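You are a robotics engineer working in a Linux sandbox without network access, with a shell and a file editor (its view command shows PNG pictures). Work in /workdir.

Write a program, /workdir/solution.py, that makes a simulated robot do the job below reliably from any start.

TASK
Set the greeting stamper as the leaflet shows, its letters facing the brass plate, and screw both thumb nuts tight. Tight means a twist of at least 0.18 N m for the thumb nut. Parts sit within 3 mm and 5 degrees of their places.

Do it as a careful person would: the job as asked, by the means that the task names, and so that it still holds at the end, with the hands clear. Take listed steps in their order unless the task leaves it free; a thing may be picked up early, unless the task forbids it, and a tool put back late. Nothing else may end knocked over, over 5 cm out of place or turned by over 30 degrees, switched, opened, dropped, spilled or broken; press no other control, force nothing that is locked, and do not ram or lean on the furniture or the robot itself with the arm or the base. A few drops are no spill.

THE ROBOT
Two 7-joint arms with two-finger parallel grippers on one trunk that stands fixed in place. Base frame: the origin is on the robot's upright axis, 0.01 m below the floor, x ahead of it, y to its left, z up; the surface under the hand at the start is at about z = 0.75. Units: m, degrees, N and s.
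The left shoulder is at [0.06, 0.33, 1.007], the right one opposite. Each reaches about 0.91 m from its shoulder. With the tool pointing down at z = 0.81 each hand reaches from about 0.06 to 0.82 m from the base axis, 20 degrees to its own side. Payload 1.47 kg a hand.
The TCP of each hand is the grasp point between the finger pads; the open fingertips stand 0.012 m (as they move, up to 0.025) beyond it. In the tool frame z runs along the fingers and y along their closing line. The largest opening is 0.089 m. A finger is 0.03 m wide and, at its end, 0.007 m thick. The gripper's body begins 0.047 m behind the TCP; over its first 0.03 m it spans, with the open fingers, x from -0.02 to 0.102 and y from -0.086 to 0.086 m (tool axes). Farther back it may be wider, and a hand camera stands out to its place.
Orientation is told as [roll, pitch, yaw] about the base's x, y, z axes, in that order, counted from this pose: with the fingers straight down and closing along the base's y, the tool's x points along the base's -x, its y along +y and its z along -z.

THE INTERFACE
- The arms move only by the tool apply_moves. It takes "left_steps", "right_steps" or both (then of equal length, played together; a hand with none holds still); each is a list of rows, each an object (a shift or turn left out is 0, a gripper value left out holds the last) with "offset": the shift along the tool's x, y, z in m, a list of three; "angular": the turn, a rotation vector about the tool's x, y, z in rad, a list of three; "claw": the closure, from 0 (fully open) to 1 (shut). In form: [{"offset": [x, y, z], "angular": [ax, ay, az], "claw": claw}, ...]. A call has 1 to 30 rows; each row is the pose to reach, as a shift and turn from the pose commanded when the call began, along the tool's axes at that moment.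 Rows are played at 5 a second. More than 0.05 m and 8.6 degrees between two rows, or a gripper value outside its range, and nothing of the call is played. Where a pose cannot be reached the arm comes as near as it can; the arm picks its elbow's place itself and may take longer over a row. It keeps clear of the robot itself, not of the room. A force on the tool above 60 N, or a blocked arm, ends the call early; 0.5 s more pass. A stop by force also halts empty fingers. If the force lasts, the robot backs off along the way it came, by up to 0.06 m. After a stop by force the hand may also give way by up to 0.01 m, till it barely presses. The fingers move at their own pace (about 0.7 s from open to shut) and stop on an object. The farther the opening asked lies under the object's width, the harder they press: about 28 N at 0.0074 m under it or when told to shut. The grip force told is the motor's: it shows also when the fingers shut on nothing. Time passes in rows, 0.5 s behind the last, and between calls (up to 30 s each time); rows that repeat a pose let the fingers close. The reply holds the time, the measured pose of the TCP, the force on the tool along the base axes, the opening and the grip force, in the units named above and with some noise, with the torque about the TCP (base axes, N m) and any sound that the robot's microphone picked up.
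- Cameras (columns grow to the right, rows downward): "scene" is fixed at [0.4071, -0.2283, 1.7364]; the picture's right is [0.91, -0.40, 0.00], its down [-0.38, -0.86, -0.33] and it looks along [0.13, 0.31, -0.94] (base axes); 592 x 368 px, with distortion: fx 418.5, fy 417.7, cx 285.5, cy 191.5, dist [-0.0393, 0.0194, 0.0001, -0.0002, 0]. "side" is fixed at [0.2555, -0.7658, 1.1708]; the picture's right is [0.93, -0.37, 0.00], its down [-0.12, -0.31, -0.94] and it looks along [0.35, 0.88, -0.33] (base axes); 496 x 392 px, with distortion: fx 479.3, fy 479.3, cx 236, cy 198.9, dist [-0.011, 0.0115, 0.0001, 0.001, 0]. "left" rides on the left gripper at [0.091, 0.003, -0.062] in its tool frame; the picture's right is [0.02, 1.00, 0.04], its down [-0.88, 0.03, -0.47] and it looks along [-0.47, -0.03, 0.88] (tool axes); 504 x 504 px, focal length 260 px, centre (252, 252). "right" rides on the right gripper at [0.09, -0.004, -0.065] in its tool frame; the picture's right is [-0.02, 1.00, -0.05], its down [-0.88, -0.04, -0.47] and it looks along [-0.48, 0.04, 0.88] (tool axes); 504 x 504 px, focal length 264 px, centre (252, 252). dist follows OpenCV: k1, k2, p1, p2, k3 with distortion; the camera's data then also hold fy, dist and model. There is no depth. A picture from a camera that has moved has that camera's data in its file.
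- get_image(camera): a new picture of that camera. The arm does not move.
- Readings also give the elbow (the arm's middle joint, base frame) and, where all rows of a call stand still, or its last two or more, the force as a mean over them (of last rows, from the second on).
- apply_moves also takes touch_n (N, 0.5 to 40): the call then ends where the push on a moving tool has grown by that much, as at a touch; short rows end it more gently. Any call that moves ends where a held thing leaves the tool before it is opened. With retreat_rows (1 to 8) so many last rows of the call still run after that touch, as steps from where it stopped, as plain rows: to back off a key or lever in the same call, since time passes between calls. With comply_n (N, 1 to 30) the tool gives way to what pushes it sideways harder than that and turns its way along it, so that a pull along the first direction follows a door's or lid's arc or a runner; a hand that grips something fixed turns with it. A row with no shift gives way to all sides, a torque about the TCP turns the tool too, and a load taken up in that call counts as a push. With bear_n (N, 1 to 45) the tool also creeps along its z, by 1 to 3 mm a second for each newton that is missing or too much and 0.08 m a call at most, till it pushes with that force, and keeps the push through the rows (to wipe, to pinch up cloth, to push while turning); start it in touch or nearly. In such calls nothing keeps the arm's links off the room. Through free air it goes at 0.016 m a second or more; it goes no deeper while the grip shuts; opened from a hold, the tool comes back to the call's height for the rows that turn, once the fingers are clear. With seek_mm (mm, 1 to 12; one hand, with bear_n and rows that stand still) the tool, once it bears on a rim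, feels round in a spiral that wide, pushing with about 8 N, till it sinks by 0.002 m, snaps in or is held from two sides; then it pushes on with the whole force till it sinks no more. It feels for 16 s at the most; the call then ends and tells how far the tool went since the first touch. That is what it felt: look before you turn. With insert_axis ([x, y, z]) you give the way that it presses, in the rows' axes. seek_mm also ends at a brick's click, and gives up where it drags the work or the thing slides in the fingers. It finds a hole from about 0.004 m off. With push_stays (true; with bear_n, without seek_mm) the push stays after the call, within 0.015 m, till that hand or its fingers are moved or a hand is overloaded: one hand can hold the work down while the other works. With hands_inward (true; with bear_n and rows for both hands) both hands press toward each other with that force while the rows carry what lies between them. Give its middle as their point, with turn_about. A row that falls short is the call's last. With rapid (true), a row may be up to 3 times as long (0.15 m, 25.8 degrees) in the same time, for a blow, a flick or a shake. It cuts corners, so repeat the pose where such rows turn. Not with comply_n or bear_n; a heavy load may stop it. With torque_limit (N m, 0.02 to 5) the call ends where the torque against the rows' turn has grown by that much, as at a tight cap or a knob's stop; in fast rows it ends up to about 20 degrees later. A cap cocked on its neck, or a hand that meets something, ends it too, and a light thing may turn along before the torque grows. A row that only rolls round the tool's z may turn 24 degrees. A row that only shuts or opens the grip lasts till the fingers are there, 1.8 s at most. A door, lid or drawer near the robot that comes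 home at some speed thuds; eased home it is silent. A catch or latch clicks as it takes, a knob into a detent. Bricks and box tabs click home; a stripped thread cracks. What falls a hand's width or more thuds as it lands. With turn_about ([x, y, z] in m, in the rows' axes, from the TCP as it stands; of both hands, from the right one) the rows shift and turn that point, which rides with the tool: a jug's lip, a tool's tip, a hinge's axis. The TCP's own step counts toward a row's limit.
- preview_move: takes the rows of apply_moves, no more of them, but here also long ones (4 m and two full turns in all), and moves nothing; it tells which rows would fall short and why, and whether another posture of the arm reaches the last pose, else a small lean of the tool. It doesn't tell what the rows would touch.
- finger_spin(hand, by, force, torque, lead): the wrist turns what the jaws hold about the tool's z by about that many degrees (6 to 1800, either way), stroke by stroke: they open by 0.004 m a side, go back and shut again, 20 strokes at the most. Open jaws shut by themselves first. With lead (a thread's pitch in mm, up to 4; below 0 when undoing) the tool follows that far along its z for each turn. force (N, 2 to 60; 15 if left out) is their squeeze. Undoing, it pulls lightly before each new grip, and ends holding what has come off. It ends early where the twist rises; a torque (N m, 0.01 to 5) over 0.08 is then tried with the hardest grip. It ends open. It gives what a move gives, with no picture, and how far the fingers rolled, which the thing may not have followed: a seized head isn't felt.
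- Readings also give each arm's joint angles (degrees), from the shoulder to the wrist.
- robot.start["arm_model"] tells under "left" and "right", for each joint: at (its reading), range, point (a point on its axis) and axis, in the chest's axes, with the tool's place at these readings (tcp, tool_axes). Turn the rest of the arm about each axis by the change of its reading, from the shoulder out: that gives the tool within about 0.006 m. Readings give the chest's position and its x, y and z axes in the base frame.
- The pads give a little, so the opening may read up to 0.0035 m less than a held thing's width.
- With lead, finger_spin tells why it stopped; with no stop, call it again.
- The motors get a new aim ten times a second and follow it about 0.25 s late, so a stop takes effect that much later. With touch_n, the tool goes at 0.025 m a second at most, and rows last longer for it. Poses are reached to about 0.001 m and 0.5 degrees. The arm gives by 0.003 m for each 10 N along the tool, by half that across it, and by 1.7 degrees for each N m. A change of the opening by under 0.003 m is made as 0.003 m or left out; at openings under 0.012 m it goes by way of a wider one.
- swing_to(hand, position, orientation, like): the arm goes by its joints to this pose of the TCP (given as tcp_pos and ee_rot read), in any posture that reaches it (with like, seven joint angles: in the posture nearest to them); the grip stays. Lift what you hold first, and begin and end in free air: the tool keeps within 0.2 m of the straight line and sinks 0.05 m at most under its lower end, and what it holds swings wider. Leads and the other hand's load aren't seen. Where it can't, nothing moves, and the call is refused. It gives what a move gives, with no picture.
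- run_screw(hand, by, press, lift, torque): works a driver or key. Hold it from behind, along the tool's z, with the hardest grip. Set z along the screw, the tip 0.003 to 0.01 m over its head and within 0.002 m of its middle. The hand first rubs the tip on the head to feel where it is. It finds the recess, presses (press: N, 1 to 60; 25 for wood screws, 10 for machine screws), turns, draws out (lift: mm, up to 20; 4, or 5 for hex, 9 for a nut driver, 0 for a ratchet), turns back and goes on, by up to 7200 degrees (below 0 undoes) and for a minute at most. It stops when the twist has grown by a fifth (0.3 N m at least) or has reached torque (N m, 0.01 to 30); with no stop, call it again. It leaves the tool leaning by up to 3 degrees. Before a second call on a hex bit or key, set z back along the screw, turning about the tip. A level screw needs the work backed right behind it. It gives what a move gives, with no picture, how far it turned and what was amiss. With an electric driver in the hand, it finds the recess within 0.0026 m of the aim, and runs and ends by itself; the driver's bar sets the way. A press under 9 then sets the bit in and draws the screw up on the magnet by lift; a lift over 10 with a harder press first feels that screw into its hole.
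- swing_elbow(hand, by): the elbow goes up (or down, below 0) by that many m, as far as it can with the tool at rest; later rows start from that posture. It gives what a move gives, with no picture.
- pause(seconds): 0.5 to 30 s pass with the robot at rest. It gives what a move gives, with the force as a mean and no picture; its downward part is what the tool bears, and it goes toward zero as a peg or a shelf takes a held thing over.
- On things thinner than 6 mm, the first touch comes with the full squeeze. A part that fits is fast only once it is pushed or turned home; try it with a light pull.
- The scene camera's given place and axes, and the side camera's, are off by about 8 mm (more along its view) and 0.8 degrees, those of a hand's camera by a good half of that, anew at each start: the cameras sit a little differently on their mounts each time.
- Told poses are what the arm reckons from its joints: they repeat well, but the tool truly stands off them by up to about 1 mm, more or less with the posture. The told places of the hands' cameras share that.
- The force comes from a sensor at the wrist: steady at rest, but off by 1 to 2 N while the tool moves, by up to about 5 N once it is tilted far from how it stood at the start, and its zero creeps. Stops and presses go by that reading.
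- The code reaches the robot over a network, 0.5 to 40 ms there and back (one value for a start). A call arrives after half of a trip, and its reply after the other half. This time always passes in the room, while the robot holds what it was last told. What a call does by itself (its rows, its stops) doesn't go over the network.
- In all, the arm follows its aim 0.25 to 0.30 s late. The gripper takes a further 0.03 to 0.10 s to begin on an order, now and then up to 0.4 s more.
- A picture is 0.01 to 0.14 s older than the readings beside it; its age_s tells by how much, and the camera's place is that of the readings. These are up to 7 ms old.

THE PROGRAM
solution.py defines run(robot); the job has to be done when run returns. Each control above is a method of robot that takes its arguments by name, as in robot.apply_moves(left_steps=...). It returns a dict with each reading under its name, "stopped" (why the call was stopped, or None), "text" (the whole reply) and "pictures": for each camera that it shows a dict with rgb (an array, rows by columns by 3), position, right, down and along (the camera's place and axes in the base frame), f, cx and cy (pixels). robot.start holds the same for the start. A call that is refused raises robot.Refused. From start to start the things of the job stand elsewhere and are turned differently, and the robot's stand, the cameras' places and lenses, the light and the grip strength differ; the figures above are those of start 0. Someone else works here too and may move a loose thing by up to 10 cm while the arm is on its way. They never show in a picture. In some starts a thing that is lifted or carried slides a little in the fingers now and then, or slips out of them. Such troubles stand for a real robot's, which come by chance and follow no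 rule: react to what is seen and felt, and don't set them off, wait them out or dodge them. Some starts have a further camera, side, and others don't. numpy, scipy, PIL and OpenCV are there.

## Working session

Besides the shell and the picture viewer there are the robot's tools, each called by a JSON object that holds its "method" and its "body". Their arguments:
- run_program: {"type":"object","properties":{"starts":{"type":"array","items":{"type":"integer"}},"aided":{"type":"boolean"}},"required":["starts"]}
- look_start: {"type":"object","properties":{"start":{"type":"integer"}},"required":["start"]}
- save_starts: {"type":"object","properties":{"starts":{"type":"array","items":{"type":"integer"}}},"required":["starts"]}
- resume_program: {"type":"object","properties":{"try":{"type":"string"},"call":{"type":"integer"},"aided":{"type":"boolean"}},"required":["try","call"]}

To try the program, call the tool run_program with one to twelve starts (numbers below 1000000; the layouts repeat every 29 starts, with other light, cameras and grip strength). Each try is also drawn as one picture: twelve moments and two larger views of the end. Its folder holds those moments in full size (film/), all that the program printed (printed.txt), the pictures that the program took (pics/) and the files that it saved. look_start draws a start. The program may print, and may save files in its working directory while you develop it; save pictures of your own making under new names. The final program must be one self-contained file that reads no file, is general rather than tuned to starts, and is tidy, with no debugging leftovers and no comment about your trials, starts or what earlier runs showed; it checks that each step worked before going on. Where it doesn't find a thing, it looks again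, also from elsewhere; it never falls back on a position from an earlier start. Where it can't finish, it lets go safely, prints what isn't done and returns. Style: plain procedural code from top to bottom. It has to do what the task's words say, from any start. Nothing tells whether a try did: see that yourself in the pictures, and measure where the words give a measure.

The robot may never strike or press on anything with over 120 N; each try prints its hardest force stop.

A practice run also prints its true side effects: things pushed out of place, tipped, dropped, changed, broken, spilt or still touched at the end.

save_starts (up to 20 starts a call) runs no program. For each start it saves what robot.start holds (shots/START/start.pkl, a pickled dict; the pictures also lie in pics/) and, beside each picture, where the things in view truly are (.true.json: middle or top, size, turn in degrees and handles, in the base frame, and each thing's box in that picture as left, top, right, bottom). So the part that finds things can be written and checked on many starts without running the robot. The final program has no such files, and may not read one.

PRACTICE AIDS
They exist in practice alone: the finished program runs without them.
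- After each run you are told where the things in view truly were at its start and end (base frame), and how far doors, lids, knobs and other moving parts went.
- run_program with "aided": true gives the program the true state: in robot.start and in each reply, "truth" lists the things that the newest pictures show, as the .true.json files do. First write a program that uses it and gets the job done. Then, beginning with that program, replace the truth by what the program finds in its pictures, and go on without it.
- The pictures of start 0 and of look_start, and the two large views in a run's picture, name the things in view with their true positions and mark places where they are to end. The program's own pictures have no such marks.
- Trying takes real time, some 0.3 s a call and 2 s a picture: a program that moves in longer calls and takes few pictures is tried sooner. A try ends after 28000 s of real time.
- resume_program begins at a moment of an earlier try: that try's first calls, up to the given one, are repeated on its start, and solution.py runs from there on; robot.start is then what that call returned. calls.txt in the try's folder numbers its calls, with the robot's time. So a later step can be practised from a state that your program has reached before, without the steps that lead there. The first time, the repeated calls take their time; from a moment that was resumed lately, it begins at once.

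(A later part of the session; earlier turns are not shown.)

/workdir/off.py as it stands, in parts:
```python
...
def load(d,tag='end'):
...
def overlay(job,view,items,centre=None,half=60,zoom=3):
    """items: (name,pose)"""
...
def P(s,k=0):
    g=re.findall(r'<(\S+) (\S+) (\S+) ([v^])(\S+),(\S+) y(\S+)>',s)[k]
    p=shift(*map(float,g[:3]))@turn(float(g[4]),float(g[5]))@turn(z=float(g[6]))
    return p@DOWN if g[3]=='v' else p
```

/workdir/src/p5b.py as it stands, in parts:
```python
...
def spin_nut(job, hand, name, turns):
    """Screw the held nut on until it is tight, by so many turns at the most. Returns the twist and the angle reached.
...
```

{"method": "run_program", "body": {"starts": [0,3,12,26], "aided": true}}

```text
start 0: the program ran to its end; ended at 1435 s after 819 calls; force stops 0; side effects: none; picture: runs/022_start0/film.png
truly, at the start (base frame, m): stamper frame middle [0.675, 0.197, 0.782], turned -4.0 degrees; red type block middle [0.572, -0.219, 0.772], turned 14.0 degrees; purple type block middle [0.464, 0.249, 0.761], turned -32.0 degrees; green type block middle [0.556, -0.285, 0.772], turned -3.0 degrees; orange type block middle [0.608, 0.257, 0.772], turned 77.0 degrees; blue type block middle [0.512, 0.138, 0.772], turned 0.0 degrees; stamper cover middle [0.717, 0.049, 0.785], turned -23.0 degrees; thumb nut middle [0.752, -0.17, 0.763], turned -96.0 degrees; thumb nut middle [0.754, -0.282, 0.763], turned -148.0 degrees; stamper parts board middle [0.666, 0.023, 0.753], turned -85.0 degrees
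truly, at the end (base frame, m): stamper frame middle [0.599, 0.001, 0.782], turned -90.0 degrees; red type block middle [0.6, 0.052, 0.773], turned -90.0 degrees; purple type block middle [0.6, 0.027, 0.773], turned -90.0 degrees; green type block middle [0.599, 0.001, 0.773], turned -90.0 degrees; orange type block middle [0.599, -0.024, 0.773], turned -90.0 degrees; blue type block middle [0.599, -0.05, 0.773], turned -90.0 degrees; stamper cover middle [0.599, 0.001, 0.819], turned 90.0 degrees; thumb nut middle [0.6, 0.084, 0.807], turned -91.0 degrees; thumb nut middle [0.599, -0.081, 0.807], turned 14.0 degrees; painted t-shirt middle [0.563, 0.607, 0.782], its own corners (two of the hem, then the upper outer ends) [[0.641, 0.62, 0.751], [0.57, 0.603, 0.751], [0.504, 0.699, 0.751], [0.626, 0.536, 0.751]], the middle of its top edge [0.477, 0.62, 0.755], 20% lying open
99.9 84.2 800.8 ^0.0,-0.0 y-89.8> 0.88)  
1314   creep left <599.9 84.2 830.8 v0.0,-0.0 y-64.6> -> 0.79  <600.5 84.1 831.3 v-0.1,0.2 y-64.6>[0.2, 0.4, 0.2]
1316  pick left first nut -> True  (first nut <0.4 -0.1 30.2 v-0.0,0.0 y25.2>) w27.5
   STOP left stopped in row 2 (left hand): the torque grew by the amount asked; the commanded pose is now the measured one <600.0 84.2 829.0 v0.0,0.0 y151.4> <600.1 84.5 831.2 v0.2,-0.1 y-67.1> [13.1, 32.7, 13.6, 96.0, -9.6, 52.4, 143.4]
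~9:0.19(2) ~15:0.06(3) ~21:0.25(3) ~27:0.24(4) ~33:0.17(2) ~39:0.16(3) ~45:0.26(3) ~51:0.19(3) ~57:0.13(0) ~63:0.12(0) ~69:0.31(-0) ~75:0.25(-0) ~81:0.23(0) 1340  spin_nut left first nut 3.50 -> (0.26 80.52)  
1356 screw_down first nut 3.50 -> (0.26 80.52)  
1366   fit_part (view103) frame -> (<599.7 1.7 755.9 ^0.0,-0.0 y-90.2> 0.67)  
1371   creep left <600.0 98.0 787.2 v-45.0,0.1 y89.8> -> 0.70  <600.3 98.5 787.6 v-44.9,0.3 y90.0>[-0.3, 0.8, 1.2]
1373  pick left frame -> True  (frame <46.4 -0.0 90.9 v0.0,-45.0 y180.0>) w48.8
1378   fit_part (view104) second nut -> (<600.7 -80.5 801.4 ^0.0,-0.0 y-90.2> 0.81)  
1383   creep right <600.7 -80.5 831.4 v0.0,-0.0 y-145.2> -> 0.82  <600.5 -79.9 830.9 v-0.1,0.0 y-145.2>[0.6, -0.9, 0.1]
1385  pick right second nut -> True  (second nut <-0.5 -0.1 29.5 v-0.0,0.0 y-55.0>) w26.7
   STOP right stopped in row 2 (right hand): the torque grew by the amount asked; the commanded pose is now the measured one <600.7 -80.4 829.4 v-0.0,0.0 y70.8> <600.8 -80.2 831.5 v-0.1,-0.1 y-147.4> [26.9, 32.5, -2.5, 95.2, 1.6, 52.3, -8.8]
~8:0.14(3) ~14:0.10(3) ~20:-0.02(2)    STOP right stopped in row 2 (right hand): the torque grew by the amount asked; the commanded pose is now the measured one <600.7 -80.4 829.4 v-0.0,0.0 y70.8> <600.7 -80.7 830.8 v-0.2,-0.1 y-165.5> [29.4, 32.5, -5.5, 95.5, 3.5, 52.2, 8.2]
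~26:0.31(2) ~32:0.12(3) ~38:0.30(3) 1399  spin_nut right second nut 3.97 -> (0.25 38.28)  
1416 screw_down second nut 3.97 -> (0.25 38.28)  
1422  fit_part (view105) frame -> (<598.7 1.7 756.3 ^0.0,-0.0 y-90.4> 0.75)  
1422  fit_part (view105) first nut -> (<599.6 84.2 801.0 ^0.1,0.3 y-90.4> 0.87)  
1422 is_seated first nut <-82.5 0.0 44.5 ^-0.0,0.0 y0.0> -> True  
1430  fit_part (view106) frame -> (<598.7 1.5 756.1 ^-0.0,-0.0 y-90.2> 0.85)  
1430  fit_part (view106) second nut -> (<598.6 -80.9 801.0 ^0.0,0.3 y-90.2> 0.84)  
1430 is_seated second nut <82.5 0.0 44.5 ^-0.0,0.0 y0.0> -> True  
The stamper is set. The nuts bore 0.25 and 0.26 N m.
CHECKPOINT end 1435.0

start 3: the program ran to its end; ended at 1572 s after 959 calls; force stops 0; side effects: none; picture: runs/022_start3/film.png
truly, at the start (base frame, m): stamper frame middle [0.743, 0.117, 0.762], turned 63.0 degrees; red type block middle [0.779, 0.302, 0.752], turned 163.0 degrees; purple type block middle [0.623, 0.107, 0.752], turned -87.0 degrees; green type block middle [0.657, 0.312, 0.752], turned 115.0 degrees; orange type block middle [0.536, -0.215, 0.752], turned -32.0 degrees; blue type block middle [0.564, -0.091, 0.752], turned 24.0 degrees; stamper cover middle [0.765, -0.078, 0.765], turned 69.0 degrees; thumb nut middle [0.729, -0.055, 0.744], turned -104.0 degrees; thumb nut middle [0.649, -0.224, 0.744], turned -103.0 degrees; stamper parts board middle [0.727, 0.031, 0.734], turned -105.0 degrees
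truly, at the end (base frame, m): stamper frame middle [0.649, 0.0, 0.762], turned 89.0 degrees; red type block middle [0.649, -0.047, 0.754], turned 89.0 degrees; purple type block middle [0.649, -0.024, 0.754], turned 89.0 degrees; green type block middle [0.649, 0.0, 0.754], turned 89.0 degrees; orange type block middle [0.649, 0.024, 0.754], turned 89.0 degrees; blue type block middle [0.65, 0.048, 0.754], turned 89.0 degrees; stamper cover middle [0.649, 0.001, 0.796], turned 89.0 degrees; thumb nut middle [0.65, 0.077, 0.785], turned -140.0 degrees; thumb nut middle [0.648, -0.077, 0.785], turned 85.0 degrees
 stopped in row 2 (right hand): the torque grew by the amount asked; the commanded pose is now the measured one <647.6 -77.2 807.3 v0.0,-0.0 y69.4> <648.4 -76.7 809.3 v-0.1,-0.4 y-154.6> [19.9, 42.9, 4.8, 81.8, -4.3, 55.2, 0.4]
~14:0.04(2)    STOP right stopped in row 2 (right hand): the torque grew by the amount asked; the commanded pose is now the measured one <647.6 -77.2 807.3 v0.0,-0.0 y69.4> <648.1 -76.9 809.2 v-0.2,-0.5 y-161.8> [20.9, 42.6, 3.4, 82.1, -3.3, 54.9, 7.0]
~21:0.08(2) ~27:0.08(2) ~33:0.10(2) ~39:0.07(2) ~45:0.06(2) ~51:0.10(2) ~57:0.10(2) ~63:0.12(2) ~69:0.09(2) ~75:0.07(2) ~81:0.11(2) ~87:0.11(2) ~93:0.15(3) ~99:0.13(3) ~105:0.14(2) ~111:0.15(2) ~117:0.10(1) ~123:0.13(3) ~129:0.12(3) ~135:0.05(2) ~141:0.16(2) ~147:0.18(2) ~6:0.00(2) ~12:0.19(2) ~18:0.06(2) ~24:0.21(2) ~30:0.22(2) ~36:0.29(2) ~42:0.20(2) ~48:0.26(3) 1468  spin_nut right first nut 3.50 -> (0.25 645.11)  
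1484 screw_down first nut 3.50 -> (0.25 645.11)  
1494   fit_part (view112) frame -> (<649.3 0.3 737.8 ^0.0,-0.0 y89.0> 0.84)  
1499   creep right <647.7 -91.0 769.4 v45.0,-0.8 y-91.0> -> 0.54  <647.5 -91.0 768.9 v44.9,-0.8 y-90.9>[-0.7, 0.9, -0.4]
1501  pick right frame -> True  (frame <42.5 0.0 87.2 v0.0,-45.0 y180.0>) w45.6
1509   fit_part (view113) second nut -> (<650.2 76.9 779.3 ^-0.0,0.0 y89.0> 0.93)  
1514   creep left <650.2 76.9 809.1 v-0.0,0.0 y-63.1> -> 0.65  <650.2 76.5 808.6 v0.0,-0.1 y-63.4>[0.6, 0.9, -0.2]
1516  pick left second nut -> True  (second nut <0.2 -0.1 29.2 v-0.0,0.0 y-152.1>) w25.2
   STOP left stopped in row 2 (left hand): the torque grew by the amount asked; the commanded pose is now the measured one <650.2 76.8 807.1 v0.0,-0.0 y152.8> <650.2 76.5 808.9 v0.1,-0.0 y-63.7> [18.3, 43.6, 6.8, 80.8, -5.8, 56.0, 142.8]
~7:0.15(3) ~13:0.13(2) ~19:0.16(2) ~25:0.15(2) ~31:0.22(3) ~37:0.10(3) ~43:0.31(0) ~49:0.25(-0) ~55:0.28(1) 1534  spin_nut left second nut 3.00 -> (0.27 54.50)  
1551 screw_down second nut 3.00 -> (0.27 54.50)  
1556  fit_part (view114) frame -> (<649.5 0.4 738.3 ^-0.0,-0.0 y89.1> 0.78)  
1556  fit_part (view114) first nut -> (<648.6 -76.7 780.0 ^0.3,0.1 y89.1> 0.72)  
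1556 is_seated first nut <-76.9 0.0 41.5 ^-0.0,0.0 y0.0> -> True  
1568  fit_part (view115) frame -> (<649.4 0.3 738.3 ^-0.0,-0.0 y88.9> 0.86)  
1568  fit_part (view115) second nut -> (<650.8 76.8 779.6 ^0.8,-0.0 y88.9> 0.84)  
1568 is_seated second nut <76.9 0.0 41.5 ^-0.0,0.0 y0.0> -> True  
The stamper is set. The nuts bore 0.27 and 0.25 N m.
CHECKPOINT end 1571.8

start 12: the program ran to its end; ended at 1086 s after 653 calls; force stops 0; side effects: none; picture: runs/022_start12/film.png
truly, at the start (base frame, m): stamper frame middle [0.664, 0.066, 0.774], turned 71.0 degrees; red type block middle [0.544, -0.186, 0.764], turned 32.0 degrees; purple type block middle [0.506, 0.216, 0.757], turned -109.0 degrees; green type block middle [0.768, 0.205, 0.764], turned -92.0 degrees; blue type block middle [0.51, 0.045, 0.757], turned -76.0 degrees; orange type block middle [0.568, -0.256, 0.764], turned 90.0 degrees; stamper cover middle [0.765, -0.042, 0.777], turned -41.0 degrees; thumb nut middle [0.656, -0.159, 0.755], turned 89.0 degrees; thumb nut middle [0.647, -0.259, 0.755], turned -166.0 degrees; stamper parts board middle [0.692, -0.005, 0.746], turned -90.0 degrees
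truly, at the end (base frame, m): stamper frame middle [0.657, -0.088, 0.77], turned 162.0 degrees; red type block middle [0.701, -0.111, 0.771], turned 161.0 degrees; purple type block middle [0.677, -0.103, 0.771], turned 161.0 degrees; green type block middle [0.654, -0.095, 0.771], turned 161.0 degrees; blue type block middle [0.631, -0.087, 0.771], turned 162.0 degrees; orange type block middle [0.607, -0.079, 0.771], turned 161.0 degrees; stamper cover middle [0.669, -0.05, 0.765], turned -19.0 degrees; thumb nut middle [0.655, -0.161, 0.755], turned 87.0 degrees; thumb nut middle [0.57, -0.055, 0.792], turned -19.0 degrees; painted t-shirt middle [0.645, 0.565, 0.774], its own corners (two of the hem, then the upper outer ends) [[0.724, 0.57, 0.744], [0.652, 0.561, 0.744], [0.596, 0.663, 0.744], [0.701, 0.489, 0.744]], the middle of its top edge [0.561, 0.587, 0.748], 20% lying open
ond nut <572.0 -38.0 749.8 ^-0.0,0.0 y0.0> -> False  <572.7 -63.8 797.8 ^0.2,-0.1 y150.2>
 979    fit_part (view127) second nut -> (<578.2 -46.0 749.9 ^-0.0,-0.0 y-0.0> 0.16)  
 979   examine second nut <584.0 -38.0 749.8 ^-0.0,0.0 y0.0> -> False  <572.7 -63.8 797.8 ^0.2,-0.1 y150.2>
 982    fit_part (view128) second nut -> (<588.2 -64.3 750.0 ^-0.0,0.0 y-0.0> 0.45)  
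 987    fit_part (view128 view129) second nut -> (<588.0 -64.1 750.3 ^-0.0,0.0 y0.0> 0.30)  
 993    fit_part (view128 view129 view130) second nut -> (<570.9 -77.0 750.1 ^-0.0,0.0 y-0.0> 0.16)  
 993   examine second nut <580.0 -74.0 749.8 ^-0.0,0.0 y0.0> -> False  <572.7 -63.8 797.8 ^0.2,-0.1 y150.2>
 999    fit_part (view131) second nut -> (<849.2 -213.8 749.9 ^-0.0,0.0 y-0.0> 0.29)  
 999    fit_part (view131) second nut -> (<845.7 -208.7 743.7 ^-0.0,0.0 y-0.0> 0.13)  
 999   examine second nut <842.0 -218.0 749.8 ^-0.0,0.0 y0.0> -> False  <572.7 -63.8 797.8 ^0.2,-0.1 y150.2>
1016    fit_part (view132) second nut -> (<848.8 213.0 749.8 ^-0.0,0.0 y0.0> 0.13)  
1016    fit_part (view132) second nut -> (<853.2 214.2 743.9 ^0.0,-0.0 y-0.0> 0.15)  
1016   examine second nut <842.0 204.0 749.8 ^-0.0,0.0 y0.0> -> False  <572.7 -63.8 797.8 ^0.2,-0.1 y150.2>
1054    fit_part (view141) second nut -> (<574.5 -46.7 749.8 ^-0.0,-0.0 y-0.0> 0.21)  
1054   examine second nut <584.0 -38.0 749.8 ^-0.0,0.0 y0.0> -> False  <572.7 -63.8 797.8 ^0.2,-0.1 y150.2>
1056    fit_part (view142) second nut -> (<589.4 -65.1 749.8 ^-0.0,0.0 y0.0> 0.44)  
1061    fit_part (view142 view143) second nut -> (<589.1 -65.0 750.2 ^-0.0,0.0 y0.0> 0.29)  
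1061   examine second nut <580.0 -72.0 749.8 ^-0.0,0.0 y0.0> -> False  <572.7 -63.8 797.8 ^0.2,-0.1 y150.2>
1068    fit_part (view144) second nut -> (<847.5 -217.7 749.8 ^0.0,-0.0 y0.0> 0.16)  
1068    fit_part (view144) second nut -> (<852.2 -220.7 743.8 ^0.0,0.0 y0.0> 0.12)  
1068   examine second nut <844.0 -218.0 749.8 ^-0.0,0.0 y0.0> -> False  <572.7 -63.8 797.8 ^0.2,-0.1 y150.2>
1080    fit_part (view145) second nut -> (<849.4 213.3 750.1 ^0.0,0.0 y0.0> 0.23)  
1080    fit_part (view145) second nut -> (<850.0 213.3 743.8 ^-0.0,0.0 y0.0> 0.19)  
1080   examine second nut <842.0 204.0 749.8 ^-0.0,0.0 y0.0> -> False  <572.7 -63.8 797.8 ^0.2,-0.1 y150.2>
1080  locate second nut -> False [3s] 
1080 fit_in second nut -> False [21s] 
Not done: the second nut is not on its stud. In place: red block, purple block, green block, blue block, orange block, cover.
CHECKPOINT end 1086.2

start 26: the program ran to its end; ended at 807 s after 453 calls; force stops 0; side effects: none; picture: runs/022_start26/film.png
truly, at the start (base frame, m): stamper frame middle [0.637, 0.137, 0.763], turned -55.0 degrees; red type block middle [0.59, 0.319, 0.754], turned -144.0 degrees; purple type block middle [0.67, -0.218, 0.754], turned -149.0 degrees; green type block middle [0.603, -0.063, 0.754], turned -70.0 degrees; blue type block middle [0.527, 0.087, 0.751], turned 141.0 degrees; orange type block middle [0.528, 0.317, 0.754], turned 96.0 degrees; stamper cover middle [0.767, 0.361, 0.766], turned 94.0 degrees; thumb nut middle [0.762, -0.024, 0.746], turned -89.0 degrees; thumb nut middle [0.84, -0.131, 0.746], turned -47.0 degrees; stamper parts board middle [0.694, 0.112, 0.737], turned -78.0 degrees; painted t-shirt middle [0.533, 0.661, 0.766], its own corners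 (two of the hem, then the upper outer ends) [[0.609, 0.682, 0.735], [0.54, 0.658, 0.735], [0.464, 0.747, 0.735], [0.602, 0.597, 0.735]], the middle of its top edge [0.446, 0.665, 0.739], 20% lying open
truly, at the end (base frame, m): stamper frame middle [0.636, 0.141, 0.763], turned -55.0 degrees; red type block middle [0.61, 0.178, 0.756], turned -55.0 degrees; purple type block middle [0.623, 0.16, 0.756], turned -55.0 degrees; green type block middle [0.636, 0.141, 0.756], turned -54.0 degrees; blue type block middle [0.509, 0.108, 0.744], turned 145.0 degrees; orange type block middle [0.528, 0.317, 0.754], turned 96.0 degrees; stamper cover middle [0.767, 0.361, 0.766], turned 94.0 degrees; thumb nut middle [0.762, -0.024, 0.746], turned -89.0 degrees; thumb nut middle [0.84, -0.131, 0.746], turned -47.0 degrees; painted t-shirt middle [0.533, 0.661, 0.766], its own corners (two of the hem, then the upper outer ends) [[0.609, 0.682, 0.735], [0.54, 0.658, 0.735], [0.464, 0.747, 0.735], [0.602, 0.597, 0.735]], the middle of its top edge [0.446, 0.665, 0.739], 20% lying open
7 96.0 744.9 ^-56.6,-75.8 y-135.4>
 694    fit_part (view101 view102) blue block -> (<512.4 102.0 733.5 ^-31.9,-41.7 y-129.2> 0.35)  
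 700    fit_part (view101 view102 view103) blue block -> (<519.2 95.9 744.8 ^-56.8,-75.2 y-133.2> 0.49)  
 700   examine blue block <502.6 112.7 740.5 ^-0.0,0.0 y0.0> -> True  <519.2 95.9 744.8 ^-56.8,-75.2 y-133.2>
 700  locate blue block -> True  
 700  is_seated blue block <22.8 0.0 1.2 ^-0.0,0.0 y0.0> -> False  
 700  choose_grip blue block -> (right <0.0 20.0 11.4 ^90.0,-0.0 y90.0> 20.90)  
 712   fit_part (view104) blue block -> (<521.2 100.8 744.8 ^-54.5,-76.9 y-131.5> 0.49)  
 718   creep right <509.6 106.5 763.8 v2.6,-7.0 y-35.1> -> 0.76  <510.0 106.0 763.4 v2.4,-7.0 y-35.1>[0.2, 0.3, 0.2]
 726  pick right blue block -> False  None w88.4
 742    fit_part (view105 view106) blue block -> (<514.5 99.4 736.7 ^-38.7,-39.3 y67.3> 0.31)  
 748    fit_part (view105 view106 view107) blue block -> (<522.5 99.7 745.8 ^-52.4,-81.2 y-129.1> 0.46)  
 748   examine blue block <521.2 100.8 744.8 ^-54.5,-76.9 y-131.5> -> True  <522.5 99.7 745.8 ^-52.4,-81.2 y-129.1>
 748  locate blue block -> True  
 748  is_seated blue block <22.8 0.0 1.2 ^-0.0,0.0 y0.0> -> False  
 748  choose_grip blue block -> (right <0.0 20.8 25.7 ^82.5,-0.0 y90.0> 20.90)  
 765   fit_part (view108) blue block -> (<521.8 103.6 745.8 ^-52.0,-81.5 y-128.8> 0.36)  
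 765  pick right blue block -> False  None w88.4
 782    fit_part (view109 view110) blue block -> (<513.4 99.7 735.9 ^-38.1,-37.1 y69.4> 0.34)  
 788    fit_part (view109 view110 view111) blue block -> (<522.7 99.5 745.7 ^-53.8,-79.4 y-132.4> 0.49)  
 788   examine blue block <522.5 99.7 745.8 ^-52.4,-81.2 y-129.1> -> True  <522.7 99.5 745.7 ^-53.8,-79.4 y-132.4>
 788  locate blue block -> True  
 788  is_seated blue block <22.8 0.0 1.2 ^-0.0,0.0 y0.0> -> False  
 788  choose_grip blue block -> None  
 796    fit_part (view112 view113) blue block -> (<515.5 104.5 733.1 ^-28.6,-44.2 y62.2> 0.30)  
 802    fit_part (view112 view113 view114) blue block -> (<522.7 99.5 745.6 ^-52.7,-80.1 y-131.2> 0.51)  
 802   examine blue block <522.7 99.5 745.7 ^-53.8,-79.4 y-132.4> -> True  <522.7 99.5 745.6 ^-52.7,-80.1 y-131.2>
 802  locate blue block -> True  
 802  is_seated blue block <22.8 0.0 1.2 ^-0.0,0.0 y0.0> -> False  
 802  choose_grip blue block -> None  
 802 fit_in blue block -> False [14s] 
Not done: the blue block is not in its place. In place: red block, purple block, green block.
CHECKPOINT end 807.4
```

```bash
cd /workdir; cat > lg.sh <<'E'
#!/bin/bash
# lg.sh run_start [from to] : condensed log
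awk -v a=${2:-0} -v b=${3:-99999} '{t=$1+0; if (t>0) T=t; if (T>=a && T<=b) print}' /workdir/runs/$1/printed.txt | sed -e 's/  */ /g' -e 's/\^-\?0.0,-\?0.0 //g' -e 's/stopped in row \([0-9]*\) ([a-z]* hand): the torque grew.*/torque@\1/' | cut -c1-${W:-170}
E
chmod +x lg.sh; ./lg.sh 022_start12 0 830 | grep -v -e fit_part -e creep -e check_hold -e CHECK -e 'locate.*True' -e plate_score -e 'is_seated.*False' | cut -c1-130
```

```text
 48 study_table -> True [18s] 
 81 calibrate_on_frame right -> <663.9 65.8 749.1 y71.5> 1.0249
 106 calibrate_on_frame left -> <664.0 65.8 749.8 y71.5> 1.0218
 117 find_plate -> True 
 128 read_order -> (red block purple block green block blue block orange block) 
 139 examine orange block <570.8 -260.7 748.0 y0.0> -> True <568.1 -256.2 748.6 y89.6>
 151 examine second nut <646.0 -258.0 748.0 y0.0> -> True <646.5 -258.3 748.9 y0.0>
 162 examine red block <543.9 -189.8 748.0 y0.0> -> True <544.2 -186.2 748.7 y31.6>
 174 examine first nut <654.0 -158.0 748.0 y0.0> -> True <656.0 -158.7 748.7 y0.0>
 186 examine cover <764.0 -40.0 748.0 y140.0> -> True <764.7 -41.5 748.9 y138.7>
 205 examine blue block <502.8 47.1 748.0 y0.0> -> True <525.3 49.7 752.3 ^20.4,-70.5 y-75.5>
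 217 examine green block <772.3 208.7 748.0 y0.0> -> True <767.6 204.9 749.0 y-92.1>
 229 examine purple block <498.0 219.0 748.0 y0.0> -> True <517.0 212.3 749.8 ^-20.7,-58.6 y-109.7>
 229 choose_grip red block -> (right <0.0 0.0 42.4 v-0.0,0.0 y180.0> 28.61) 
 248 pick right red block -> True (red block <-0.2 0.1 42.5 v-0.0,0.0 y180.0>) w28.7
 263 insert right -> True 
 273 is_seated red block <-49.0 0.0 1.3 y0.0> -> True 
 273 fit_in red block -> True 
 273 choose_grip purple block -> (left <0.0 17.0 32.8 v-60.0,0.0 y-90.0> 22.48) 
 290 pick left purple block -> True (purple block <19.6 -0.0 31.1 v0.0,60.0 y-90.0>) w22.4
 291 insert left -> False 
 308 set_aside left -> None 
 318 examine purple block <571.6 74.0 764.5 ^-87.1,-22.9 y-165.2> -> True <573.5 62.3 758.6 ^-72.1,-17.5 y-165.7>
 318 choose_grip purple block -> (left <0.0 11.8 40.2 v-15.0,0.0 y-90.0> 22.48) 
 332 pick left purple block -> True (purple block <-0.7 0.1 41.4 v-0.0,15.0 y-90.0>) w22.8
 332 insert left -> False 
 349 set_aside left -> None 
 357 examine purple block <571.8 74.2 749.6 ^0.1,0.1 y135.0> -> True <572.1 74.1 748.8 y134.7>
 357 choose_grip purple block -> (left <7.0 0.0 42.4 v-0.0,0.0 y0.0> 28.61) 
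 368 pick left purple block -> True (purple block <7.2 -0.0 42.3 v-0.0,0.0 y0.0>) w28.7
 383 insert left -> True 
 393 is_seated purple block <-24.5 0.0 1.3 y0.0> -> True 
 393 fit_in purple block -> True [4s] 
 393 choose_grip green block -> (left <-0.0 -2.6 42.5 v7.5,-0.0 y-90.0> 22.48) 
 405 pick left green block -> True (green block <-2.9 0.1 41.9 v-0.0,-7.5 y-90.0>) w22.4
 406 insert left -> False 
 423 set_aside left -> None 
 431 examine green block <591.1 113.4 747.4 ^-0.1,0.0 y164.9> -> True <591.5 113.0 749.0 y165.2>
 431 choose_grip green block -> (left <7.0 0.0 42.4 v-0.0,0.0 y0.0> 28.61) 
 443 pick left green block -> True (green block <7.3 -0.2 42.9 v-0.0,0.0 y0.0>) w28.7
 458 insert left -> True 
 468 is_seated green block <0.0 0.0 1.3 y0.0> -> True 
 468 fit_in green block -> True [3s] 
 468 choose_grip blue block -> (left <0.0 11.8 40.2 v-15.0,0.0 y-90.0> 22.48) 
 484 pick left blue block -> True (blue block <-1.5 -0.1 41.7 v-0.0,15.0 y-90.0>) w22.8
 485 insert left -> False 
 504 set_aside left -> None 
 512 examine blue block <591.7 113.8 749.3 ^-0.2,0.1 y135.1> -> True <590.8 113.3 749.0 y135.5>
 512 choose_grip blue block -> (left <7.0 0.0 42.4 v-0.0,0.0 y0.0> 28.61) 
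 523 pick left blue block -> True (blue block <6.8 0.1 42.7 v-0.0,0.0 y0.0>) w28.7
 552 insert left -> True 
 562 is_seated blue block <24.5 0.0 1.3 y0.0> -> True 
 562 fit_in blue block -> True [3s] 
 562 choose_grip orange block -> (right <0.0 0.0 42.6 v-0.0,0.0 y90.0> 22.48) 
 582 pick right orange block -> True (orange block <0.9 -0.0 42.2 v-0.0,0.0 y90.0>) w22.8
 583 insert right -> False 
 600 set_aside right -> None 
 616 examine orange block <591.3 113.6 748.8 ^-0.1,0.1 y-135.0> -> True <591.1 113.8 749.2 y-134.5>
 616 choose_grip orange block -> (left <7.0 0.0 42.4 v-0.0,0.0 y0.0> 28.61) 
 629 pick left orange block -> True (orange block <6.9 0.1 42.7 v-0.0,0.0 y0.0>) w28.7
 646 insert left -> True 
 657 is_seated orange block <49.0 0.0 1.3 y0.0> -> True 
 657 fit_in orange block -> True [4s] 
 657 choose_grip cover -> (right <0.0 4.9 59.3 v-20.0,0.0 y90.0> 30.66) 
 675 pick right cover -> True (cover <-15.5 -0.1 57.6 v-0.0,-20.0 y90.0>) w30.8
 692 insert right -> True [2s] 
 700 is_seated cover <0.0 0.0 32.5 y0.0> -> True 
 700 fit_in cover -> True [3s] 
 700 choose_grip second nut -> (right <0.0 0.0 28.9 v-0.0,0.0 y150.0> 26.57) 
 712 pick right second nut -> True (second nut <0.1 -0.1 28.5 v-0.0,0.0 y150.0>) w26.9
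 770 examine frame <661.3 67.4 747.9 y69.9> -> False <661.3 67.4 747.9 y69.9>
 778 examine frame <828.0 12.0 749.8 y90.0> -> False <661.3 67.4 747.9 y69.9>
 819 examine frame <464.0 -128.0 749.8 y25.0> -> False <661.3 67.4 747.9 y69.9>
 822 examine frame <472.0 -152.0 749.8 y5.0> -> False <661.3 67.4 747.9 y69.9>
 826 examine frame <694.0 -106.0 749.8 y10.0> -> False <661.3 67.4 747.9 y69.9>
 830 examine frame <634.0 -334.0 749.8 y170.0> -> False <661.3 67.4 747.9 y69.9>
```

View /workdir/runs/022_start12/film.png

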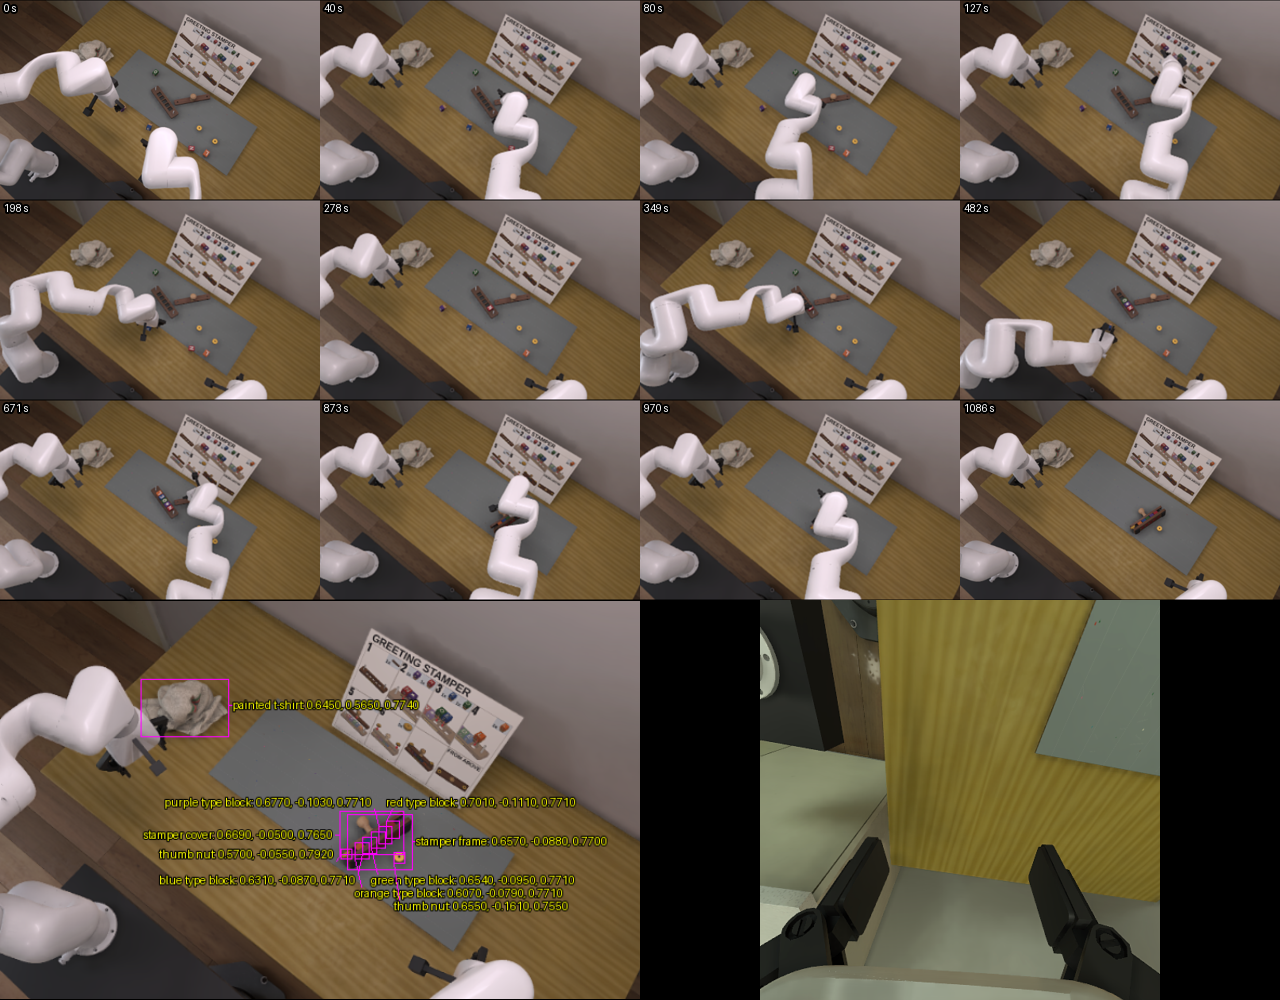

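```bash
cd /workdir && ./lg.sh 022_start12 712 780; ./lg.sh 022_start12 830 935 | grep -v 'examine.*False' | grep -v 'fit_part.* 0\.[012].)'; grep -E ' 7[12345][0-9]\.' runs/022_start12/calls.txt | tr '\n' ';'
```

```text
 712 pick right second nut -> True (second nut <0.1 -0.1 28.5 v-0.0,0.0 y150.0>) w26.9
 718 fit_part (view78) second nut -> (<639.2 -10.2 820.0 ^-0.0,0.1 y71.5> 0.92) 
 718 fit_part (view78) second nut -> (<639.2 -10.2 819.8 ^0.2,-0.2 y71.5> 0.93) 
 718 check_hold -> True <0.5 -0.1 28.5 v0.0,-0.0 y150.0> w26.9
 718 fit_part (view78) frame -> (<664.4 64.8 749.3 y71.8> 0.75) 
 721 fit_part (view79) second nut -> (<639.2 -11.1 805.0 ^-0.0,0.1 y72.0> 0.96) 
 721 fit_part (view79) second nut -> (<639.3 -11.1 805.0 ^0.2,-0.1 y72.0> 0.96) 
 721 check_hold -> True <0.6 -0.0 28.5 v0.0,0.0 y150.0> w26.9
 721 fit_part (view79) frame -> (<664.2 64.9 748.7 y71.7> 0.69) 
 725 creep right <638.8 -11.2 824.3 v-0.0,0.0 y-138.3> -> 2.99 <639.0 -11.0 827.3 v-0.0,0.0 y-138.0>[-2.9, -1.4, 4.4]
 729 fit_part (view80) second nut -> (<639.1 -10.2 806.3 ^-0.1,0.1 y71.5> 0.95) 
 729 fit_part (view80) second nut -> (<639.0 -10.3 806.6 ^-1.1,1.2 y71.5> 1.00) 
 729 check_hold -> True <0.9 -0.0 28.5 v0.0,-0.0 y150.0> w26.9
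 729 fit_part (view80) frame -> (<663.1 66.1 748.5 y70.9> 0.48) 
 734 creep right <636.3 -9.9 824.2 v0.0,-0.0 y-139.1> -> 3.03 <636.3 -9.8 827.2 v-0.0,0.0 y-139.0>[-2.9, -2.0, 4.0]
 738 fit_part (view81) second nut -> (<636.6 -9.7 804.2 ^-0.2,0.1 y71.0> 0.96) 
 738 fit_part (view81) second nut -> (<636.6 -9.7 804.5 ^-0.9,1.0 y71.0> 0.99) 
 738 check_hold -> True <0.9 -0.0 28.5 v0.0,-0.1 y150.0> w26.9
 738 fit_part (view81) frame -> (<662.0 66.5 747.9 y70.3> 0.60) 
 743 creep right <635.2 -8.5 823.5 v0.0,-0.1 y-139.7> -> 3.82 <635.7 -8.7 827.3 v0.0,0.1 y-139.5>[-3.0, -2.6, 5.6]
 746 fit_part (view82) second nut -> (<635.5 -8.6 804.7 y70.1> 0.99) 
 746 fit_part (view82) second nut -> (<635.4 -8.7 804.9 ^-0.8,0.8 y70.1> 0.99) 
 746 check_hold -> True <0.9 -0.0 28.5 v0.0,-0.1 y150.0> w26.9
 746 fit_part (view82) frame -> (<661.3 67.4 747.9 y69.9> 0.58) 
 751 creep right <632.4 -8.8 823.5 v0.1,-0.1 y-140.1> -> 3.75 <632.5 -9.3 827.2 v0.3,-0.1 y-140.0>[-1.8, -1.3, 2.6]
 754 fit_part (view83) second nut -> (<634.2 -7.6 805.6 ^0.0,-0.1 y70.0> 0.91) 
 754 fit_part (view83) second nut -> (<633.9 -7.8 805.7 ^-1.2,1.4 y70.0> 0.99) 
 754 check_hold -> True <1.0 -0.1 28.5 v0.0,-0.1 y150.0> w26.9
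 754 fit_part (view83) frame -> (<661.4 68.6 748.7 y71.0> 0.40) 
 764 fit_part (view84) frame -> (<669.5 65.0 747.8 y73.5> 0.02) 
 770 fit_part (view85) frame -> (<670.3 65.3 749.8 y70.8> 0.04) 
 770 examine frame <661.3 67.4 747.9 y69.9> -> False <661.3 67.4 747.9 y69.9>
 778 fit_part (view87) frame -> (<820.6 15.4 749.6 y90.4> 0.23) 
 778 examine frame <828.0 12.0 749.8 y90.0> -> False <661.3 67.4 747.9 y69.9>
 873 fit_part (view108) frame -> (<653.7 -90.6 749.1 y161.5> 0.45) 
 884 fit_part (view110) frame -> (<673.0 -96.7 749.3 y161.5> 0.37) 
 889 fit_part (view110 view111) frame -> (<674.0 -97.1 749.4 y161.4> 0.31) 
 903 locate frame -> False [15s] 
 903 confirm_frame -> False [15s] 
 903 insert right -> False [16s] 
 912 creep right <573.1 -64.5 786.3 v0.1,0.1 y-60.0> -> 39.93 <573.3 -63.4 826.2 v0.3,-0.1 y-59.8>[-0.3, 0.9, -0.1]
 918 set_aside right -> None 
 921 fit_part (view115) second nut -> (<582.6 -59.1 749.8 ^0.2,-0.1 y150.2> 0.35) 
407 711.2 s apply_moves;408 712.5 s apply_moves;409 713.4 s apply_moves;410 717.5 s apply_moves;411 718.5 s pause;412 718.6 s get_image;413 719.4 s apply_moves;414 720.3 s apply_moves;415 721.3 s pause;416 721.3 s get_image;417 722.5 s apply_moves;418 725.4 s apply_moves;419 726.1 s apply_moves;420 727.7 s apply_moves;421 728.7 s pause;422 728.7 s get_image;423 730.3 s apply_moves;424 733.6 s apply_moves;425 734.4 s apply_moves;426 736.7 s apply_moves;427 737.7 s pause;428 737.7 s get_image;429 739.9 s apply_moves;430 742.8 s apply_moves;431 743.5 s apply_moves;432 745.5 s apply_moves;433 746.5 s pause;434 746.5 s get_image;435 747.7 s apply_moves;436 750.6 s apply_moves;437 751.3 s apply_moves;438 752.9 s apply_moves;439 753.9 s pause;440 753.9 s get_image;441 755.5 s apply_moves;442 758.8 s apply_moves;
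```

```bash
cd /workdir && cat > nuts.sh <<'E'
#!/bin/bash
sed -n '/CHECKPOINT nuts/,$p' /workdir/runs/$1/printed.txt | sed -e 's/ *STOP [a-z]* stopped in row \([0-9]*\) ([a-z]* hand): the torque grew.*/!/' | grep -e '~' -e '!' -e spin_nut -e STOP| tr -d '\n' | sed -e 's/\(spin_nut[^)]*)\)/\1\n/g' -e 's/(-\?[0-4])//g' -e 's/0\././g' -e 's/~//g'; echo
E
chmod +x nuts.sh; ./nuts.sh 022_start0; ./nuts.sh 022_start3; for s in 0 3 12 26; do echo == $s; grep -B1 -A1 'insert.*True' runs/022_start$s/printed.txt | grep -e creep  | sed -e 's/  */ /g' | cut -c1-150; done
```

```text
150:.01 150:.01 150:.02 150:.00 150:.00 150:.02 150:.01 150:-.01 150:.03 150:.02 150:.00 114:.02 1088  spin_nut left first nut 4.90 -> (.01 1763.71)
  150:.02 150:.03 150:.02 150:.03 150:.03 150:.03 150:.05 150:.03 150:.05!10:.08 16:.05 22:.05!35:.05!88:.04!116:.06!136:.14(5) 142:.07 148:.07 6:.11 12:.10 18:.12 24:.15 30:.17 36:.09 42:.04 48:.19 54:.14 60:.16 66:.27 72:.17 78:.22 84:.20 90:.30 96:.30(5) 1267  spin_nut right second nut 8.40 -> (.27 1593.88)
  !9:.19 15:.06 21:.25 27:.24 33:.17 39:.16 45:.26 51:.19 57:.13 63:.12 69:.31 75:.25 81:.23 1340  spin_nut left first nut 3.50 -> (.26 8.52)
  !8:.14 14:.10 20:-.02!26:.31 32:.12 38:.30 1399  spin_nut right second nut 3.97 -> (.25 38.28)
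  
150:.02 150:.00 150:.01 150:.02 150:-.02 150:-.02 150:.02 150:.01 150:.01 150:.02 123:.02 1066  spin_nut right first nut 4.51 -> (.02 1622.86)
  150:.02 150:.01 150:.01 150:.01 150:.01 150:.02 150:.01 150:.03 150:.02 150:.01 150:.01 150:.00 150:.00 150:-.01!119:.08!128:.08 134:.08 140:.12 146:.10 6:.06 12:.09 18:.12 24:.09 30:.11 36:.09 42:.05 48:.14 54:.15 60:.09 66:.14 72:.18 78:.13 84:.16 90:.16 96:.14 102:.17 108:.17 114:.13 120:.15 126:.27 132:.09 138:.21 144:.17 150:.11 6:.01 12:.01!18:.20 24:.17 30:.06 36:.22 42:.23 48:.16 54:.17 60:.15 66:.18 72:.16 78:.15 84:.19 90:.23 96:.21 102:.16 108:.18 114:.17 120:.24 126:.16 132:.21 138:.25 144:.25 1323  spin_nut left second nut 8.01 -> (.24 2539.88)
  150:.03!131:.03 150:.02!30:.01!40:.03!54:.04!81:.05!107:.03 150:.07!6:.03!14:.04!21:.08 27:.08 33:.10 39:.07 45:.06 51:.10 57:.10 63:.12 69:.09 75:.07 81:.11 87:.11 93:.15 99:.13 105:.14 111:.15 117:.10 123:.13 129:.12 135:.05 141:.16 147:.18 6:.00 12:.19 18:.06 24:.21 30:.22 36:.29 42:.20 48:.26 1468  spin_nut right first nut 3.50 -> (.25 645.11)
  !7:.15 13:.13 19:.16 25:.15 31:.22 37:.10 43:.31 49:.25 55:.28 1534  spin_nut left second nut 3.00 -> (.27 54.50)
  
== 0
 339 creep left <599.8 200.5 799.2 v0.0,-0.0 y175.7> -> 0.89 <599.8 200.6 800.1 v-0.1,0.1 y175.8>[0.1, 0.0, 2.7]
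 476 creep left <632.2 198.4 799.2 v-0.1,-1.0 y175.7> -> 1.68 <632.1 198.5 800.9 v0.1,-0.8 y175.8>[-1.3, 0.2, 4.0]
 600 creep left <658.1 196.2 798.1 v-0.0,-0.0 y175.6> -> 1.66 <658.5 196.1 799.7 v-0.0,0.0 y175.7>[-0.8, 0.8, 3.1]
 640 creep left <683.7 194.3 798.5 v-0.0,-0.0 y175.6> -> 1.85 <683.9 194.0 800.3 v0.1,0.1 y175.7>[-0.9, 0.4, 3.3]
 678 creep left <708.9 192.2 798.8 v-0.0,-0.0 y175.6> -> 1.85 <709.4 191.9 800.6 v-0.0,0.0 y175.7>[-0.9, 0.2, 3.3]
 724 creep left <651.9 193.8 850.1 v9.8,1.8 y100.6> -> 1.49 <652.4 193.7 851.5 v9.8,1.8 y100.6>[-0.4, 0.2, 1.9]
 811 creep left <568.6 203.0 834.7 v-0.0,0.0 y-49.4> -> 0.31 <568.8 203.3 834.6 v-0.1,0.1 y-49.6>[0.2, 0.1, -0.4]
 904 creep left <734.0 190.1 834.1 v0.0,-0.0 y-54.4> -> 0.62 <734.4 190.2 834.5 v-0.1,-0.1 y-54.3>[0.0, 0.9, 0.2]
== 3
 383 creep left <672.6 74.8 779.9 v0.0,0.0 y62.3> -> 1.23 <672.8 74.8 781.1 v-0.2,0.1 y62.1>[-0.7, 0.5, 1.8]
 446 creep left <686.2 99.2 780.7 v6.6,-3.5 y-117.8> -> 0.80 <685.9 98.8 781.4 v6.8,-3.9 y-118.1>[-0.3, 1.3, 1.2]
 525 creep left <698.1 122.5 779.7 v-0.1,-0.0 y62.3> -> 1.10 <697.9 122.8 780.8 v-0.2,0.0 y62.2>[-0.4, 1.3, 1.8]
 666 creep left <708.7 143.8 779.8 v0.0,0.0 y62.2> -> 1.44 <708.8 143.7 781.2 v0.2,-0.1 y62.1>[0.5, 1.3, 2.3]
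 705 creep left <719.4 164.8 778.6 v-0.1,0.0 y62.3> -> 1.25 <719.7 165.0 779.8 v-0.0,0.1 y62.3>[-0.6, 1.5, 2.5]
 749 creep right <690.2 116.9 826.1 v0.8,-20.1 y-177.9> -> 1.27 <690.7 117.2 827.2 v0.8,-20.1 y-177.8>[0.5, 0.4, 0.2]
 818 creep right <659.3 49.4 812.2 v-0.0,0.0 y-137.6> -> 2.30 <659.3 49.0 814.5 v0.1,-0.2 y-137.7>[0.4, -0.8, 2.4]
 907 creep left <730.8 186.0 812.9 v0.0,-0.0 y-47.3> -> 1.82 <730.7 185.9 814.7 v0.1,-0.1 y-47.5>[-0.2, 1.1, 1.8]
== 12
 263 creep right <648.3 18.8 791.8 v-0.1,-0.0 y-108.4> -> 1.08 <648.7 18.7 792.8 v-0.1,0.0 y-108.2>[-0.2, 0.2, 1.6]
 383 creep left <658.5 49.6 791.7 v0.0,0.0 y71.5> -> 0.93 <658.6 49.7 792.6 v0.1,-0.1 y71.6>[-0.4, 0.3, 1.2]
 458 creep left <666.0 72.9 792.9 v-1.4,0.5 y71.6> -> 0.46 <666.1 72.9 793.4 v-1.1,0.4 y71.7>[-0.4, 0.6, 1.2]
 552 creep left <673.6 96.1 791.2 v-0.0,0.0 y71.5> -> 1.91 <673.9 95.9 793.1 v-0.2,-0.2 y71.3>[0.0, 0.0, 2.6]
 646 creep left <681.4 119.5 791.7 v0.0,-0.0 y71.6> -> 2.15 <681.6 118.6 793.7 v-0.1,-0.2 y71.7>[-1.1, 1.0, 2.9]
 692 creep right <659.9 66.5 839.9 v-6.5,-18.9 y161.5> -> 1.97 <660.3 66.5 841.8 v-6.7,-19.0 y161.3>[-1.2, 1.4, 2.1]
== 26
 389 creep left <610.8 176.8 785.9 v-1.2,-0.9 y-54.4> -> 1.36 <611.3 177.6 786.9 v-1.3,-1.2 y-54.3>[-0.3, 0.8, 2.2]
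 489 creep left <628.8 152.2 781.5 v0.0,0.0 y-54.6> -> 1.72 <629.3 152.0 783.1 v-0.0,-0.1 y-54.8>[0.5, 1.3, 3.5]
 536 creep left <641.9 134.4 781.9 v1.6,1.1 y-54.4> -> 0.83 <642.2 134.6 782.7 v1.6,1.0 y-54.2>[0.3, 0.7, 1.2]
```

```bash
cd /workdir && grep 'examine blue' runs/022_start26/printed.txt | head -1; ./lg.sh 022_start26 545 690 | grep -v -e 'locate.*True' -e 'is_seated.*False' | cut -c1-150
```

```text
 200  examine blue block <525.9 87.9 739.9 ^-0.0,0.0 y0.0> -> True  <534.7 90.6 739.0 ^11.6,-22.4 y144.9>
 552 fit_part (view72) frame -> (<637.3 141.2 740.6 y-54.4> 0.81) 
 552 fit_part (view72) green block -> (<637.3 141.1 742.1 ^0.2,-0.3 y-54.1> 0.88) 
 552 is_seated green block <0.0 0.0 1.2 y0.0> -> True 
 552 fit_in green block -> True 
CHECKPOINT blue 552.1
 552 choose_grip blue block -> (left <7.0 0.0 41.3 v-0.0,0.0 y0.0> 26.60) 
 560 fit_part (view73) blue block -> (<537.8 91.6 739.0 ^11.3,-22.5 y144.4> 0.30) 
 560 pick left blue block -> False None w88.4
 571 fit_part (view74 view75) blue block -> (<517.8 94.8 752.7 ^-60.5,-80.3 y-88.2> 0.40) 
 577 fit_part (view74 view75 view76) blue block -> (<518.4 95.9 748.3 ^-57.0,-75.2 y-103.0> 0.48) 
 577 examine blue block <534.7 90.6 739.0 ^11.6,-22.4 y144.9> -> True <518.4 95.9 748.3 ^-57.0,-75.2 y-103.0>
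 577 choose_grip blue block -> None 
 585 fit_part (view77 view78) blue block -> (<511.3 97.2 736.3 ^-40.9,-38.7 y67.5> 0.28) 
 591 fit_part (view77 view78 view79) blue block -> (<517.3 93.5 750.0 ^-75.1,-70.5 y-137.0> 0.38) 
 591 examine blue block <518.4 95.9 748.3 ^-57.0,-75.2 y-103.0> -> False <518.4 95.9 748.3 ^-57.0,-75.2 y-103.0>
 603 fit_part (view81 view82) blue block -> (<515.4 100.3 735.7 ^-33.9,-48.9 y60.0> 0.31) 
 609 fit_part (view81 view82 view83) blue block -> (<519.6 95.8 745.0 ^-57.0,-75.6 y-134.5> 0.51) 
 609 examine blue block <502.8 113.1 740.5 y0.0> -> True <519.6 95.8 745.0 ^-57.0,-75.6 y-134.5>
 609 choose_grip blue block -> None 
 617 fit_part (view84 view85) blue block -> (<511.0 97.2 737.2 ^-37.5,-36.4 y66.0> 0.25) 
 623 fit_part (view84 view85 view86) blue block -> (<519.7 96.2 745.3 ^-56.9,-76.5 y-135.5> 0.50) 
 623 examine blue block <519.6 95.8 745.0 ^-57.0,-75.6 y-134.5> -> True <519.7 96.2 745.3 ^-56.9,-76.5 y-135.5>
 623 choose_grip blue block -> None 
 631 fit_part (view87 view88) blue block -> (<512.7 101.6 733.0 ^-31.3,-41.6 y58.7> 0.27) 
 637 fit_part (view87 view88 view89) blue block -> (<518.9 95.0 747.5 ^-71.1,-70.5 y-132.0> 0.37) 
 637 examine blue block <519.7 96.2 745.3 ^-56.9,-76.5 y-135.5> -> False <519.7 96.2 745.3 ^-56.9,-76.5 y-135.5>
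 649 fit_part (view91 view92) blue block -> (<513.9 97.4 736.6 ^-35.7,-45.2 y66.9> 0.41) 
 655 fit_part (view91 view92 view93) blue block -> (<519.3 95.7 744.6 ^-57.4,-74.9 y-133.8> 0.52) 
 655 examine blue block <498.9 106.5 740.5 y0.0> -> True <519.3 95.7 744.6 ^-57.4,-74.9 y-133.8>
 655 choose_grip blue block -> None 
 663 fit_part (view94 view95) blue block -> (<512.3 102.2 732.4 ^-30.3,-40.2 y56.8> 0.38) 
 668 fit_part (view94 view95 view96) blue block -> (<519.7 96.0 744.9 ^-56.6,-75.8 y-135.4> 0.47) 
 668 examine blue block <519.3 95.7 744.6 ^-57.4,-74.9 y-133.8> -> True <519.7 96.0 744.9 ^-56.6,-75.8 y-135.4>
 668 choose_grip blue block -> None 
 677 fit_part (view97 view98) blue block -> (<511.9 97.1 736.2 ^-37.7,-39.9 y68.4> 0.30) 
 682 fit_part (view97 view98 view99) blue block -> (<518.1 94.6 747.4 ^-72.5,-68.3 y-129.9> 0.43) 
 682 examine blue block <519.7 96.0 744.9 ^-56.6,-75.8 y-135.4> -> False <519.7 96.0 744.9 ^-56.6,-75.8 y-135.4>
```

```bash
cd /workdir && cat mont.py; cat > t9.py <<'E'
from off import *
job,V=load('runs/022_start26','blue')
ims=[]
p0=job['parts']['blue block'];p1=P('<519.3 95.7 744.6 ^-57.4,-74.9 y-133.8>')
ns=[n for n in range(15,45) if norm(V[n]['tool'][:2,3]-[526,88])<15][:2]
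for n in ns+[73,91,92,93]:
    im=overlay(job,V[n],[('blue block',p0 if n<74 else p1)],half=70)
    ims.append(im)
cv2.imwrite('v/a.png',np.vstack([np.hstack(ims[:3]),np.hstack(ims[3:])]));print(ns)
E
python t9.py; ./lg.sh 022_start26 200 545 | grep -e STOP -e pick -e slide -e set_aside -e insert| cut -c1-150
```

```text
import cv2,numpy as np
def mont(ims,n,out,labels=None):
    h=max(i.shape[0] for i in ims);w=max(i.shape[1] for i in ims)
    r=(len(ims)+n-1)//n
    M=np.zeros((r*h,n*w,3),np.uint8)
    for k,i in enumerate(ims):
        M[k//n*h:k//n*h+i.shape[0],k%n*w:k%n*w+i.shape[1]]=i
        if labels: cv2.putText(M,str(labels[k]),(k%n*w+3,k//n*h+14),0,0.5,(0,255,255),1)
    cv2.imwrite(out,M)
[28, 29]
 320 pick left red block -> True (red block <-0.1 0.0 41.1 v-0.0,0.0 y0.0>) w26.4
 326 insert left -> False 
 348 set_aside left -> None 
 369 pick left red block -> True (red block <0.1 -0.1 41.5 v-0.0,0.0 y0.0>) w26.4
 389 insert left -> True 
 421 pick right purple block -> True (purple block <0.0 0.1 40.8 v-0.0,0.0 y0.0>) w26.4
 422 insert right -> False 
 439 set_aside right -> None 
 474 pick left purple block -> True (purple block <7.4 0.0 41.3 v-0.0,0.0 y0.0>) w26.4
 489 insert left -> True 
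 522 pick left green block -> True (green block <7.0 0.1 41.1 v-0.0,0.0 y0.0>) w26.4
 536 insert left -> True 
```

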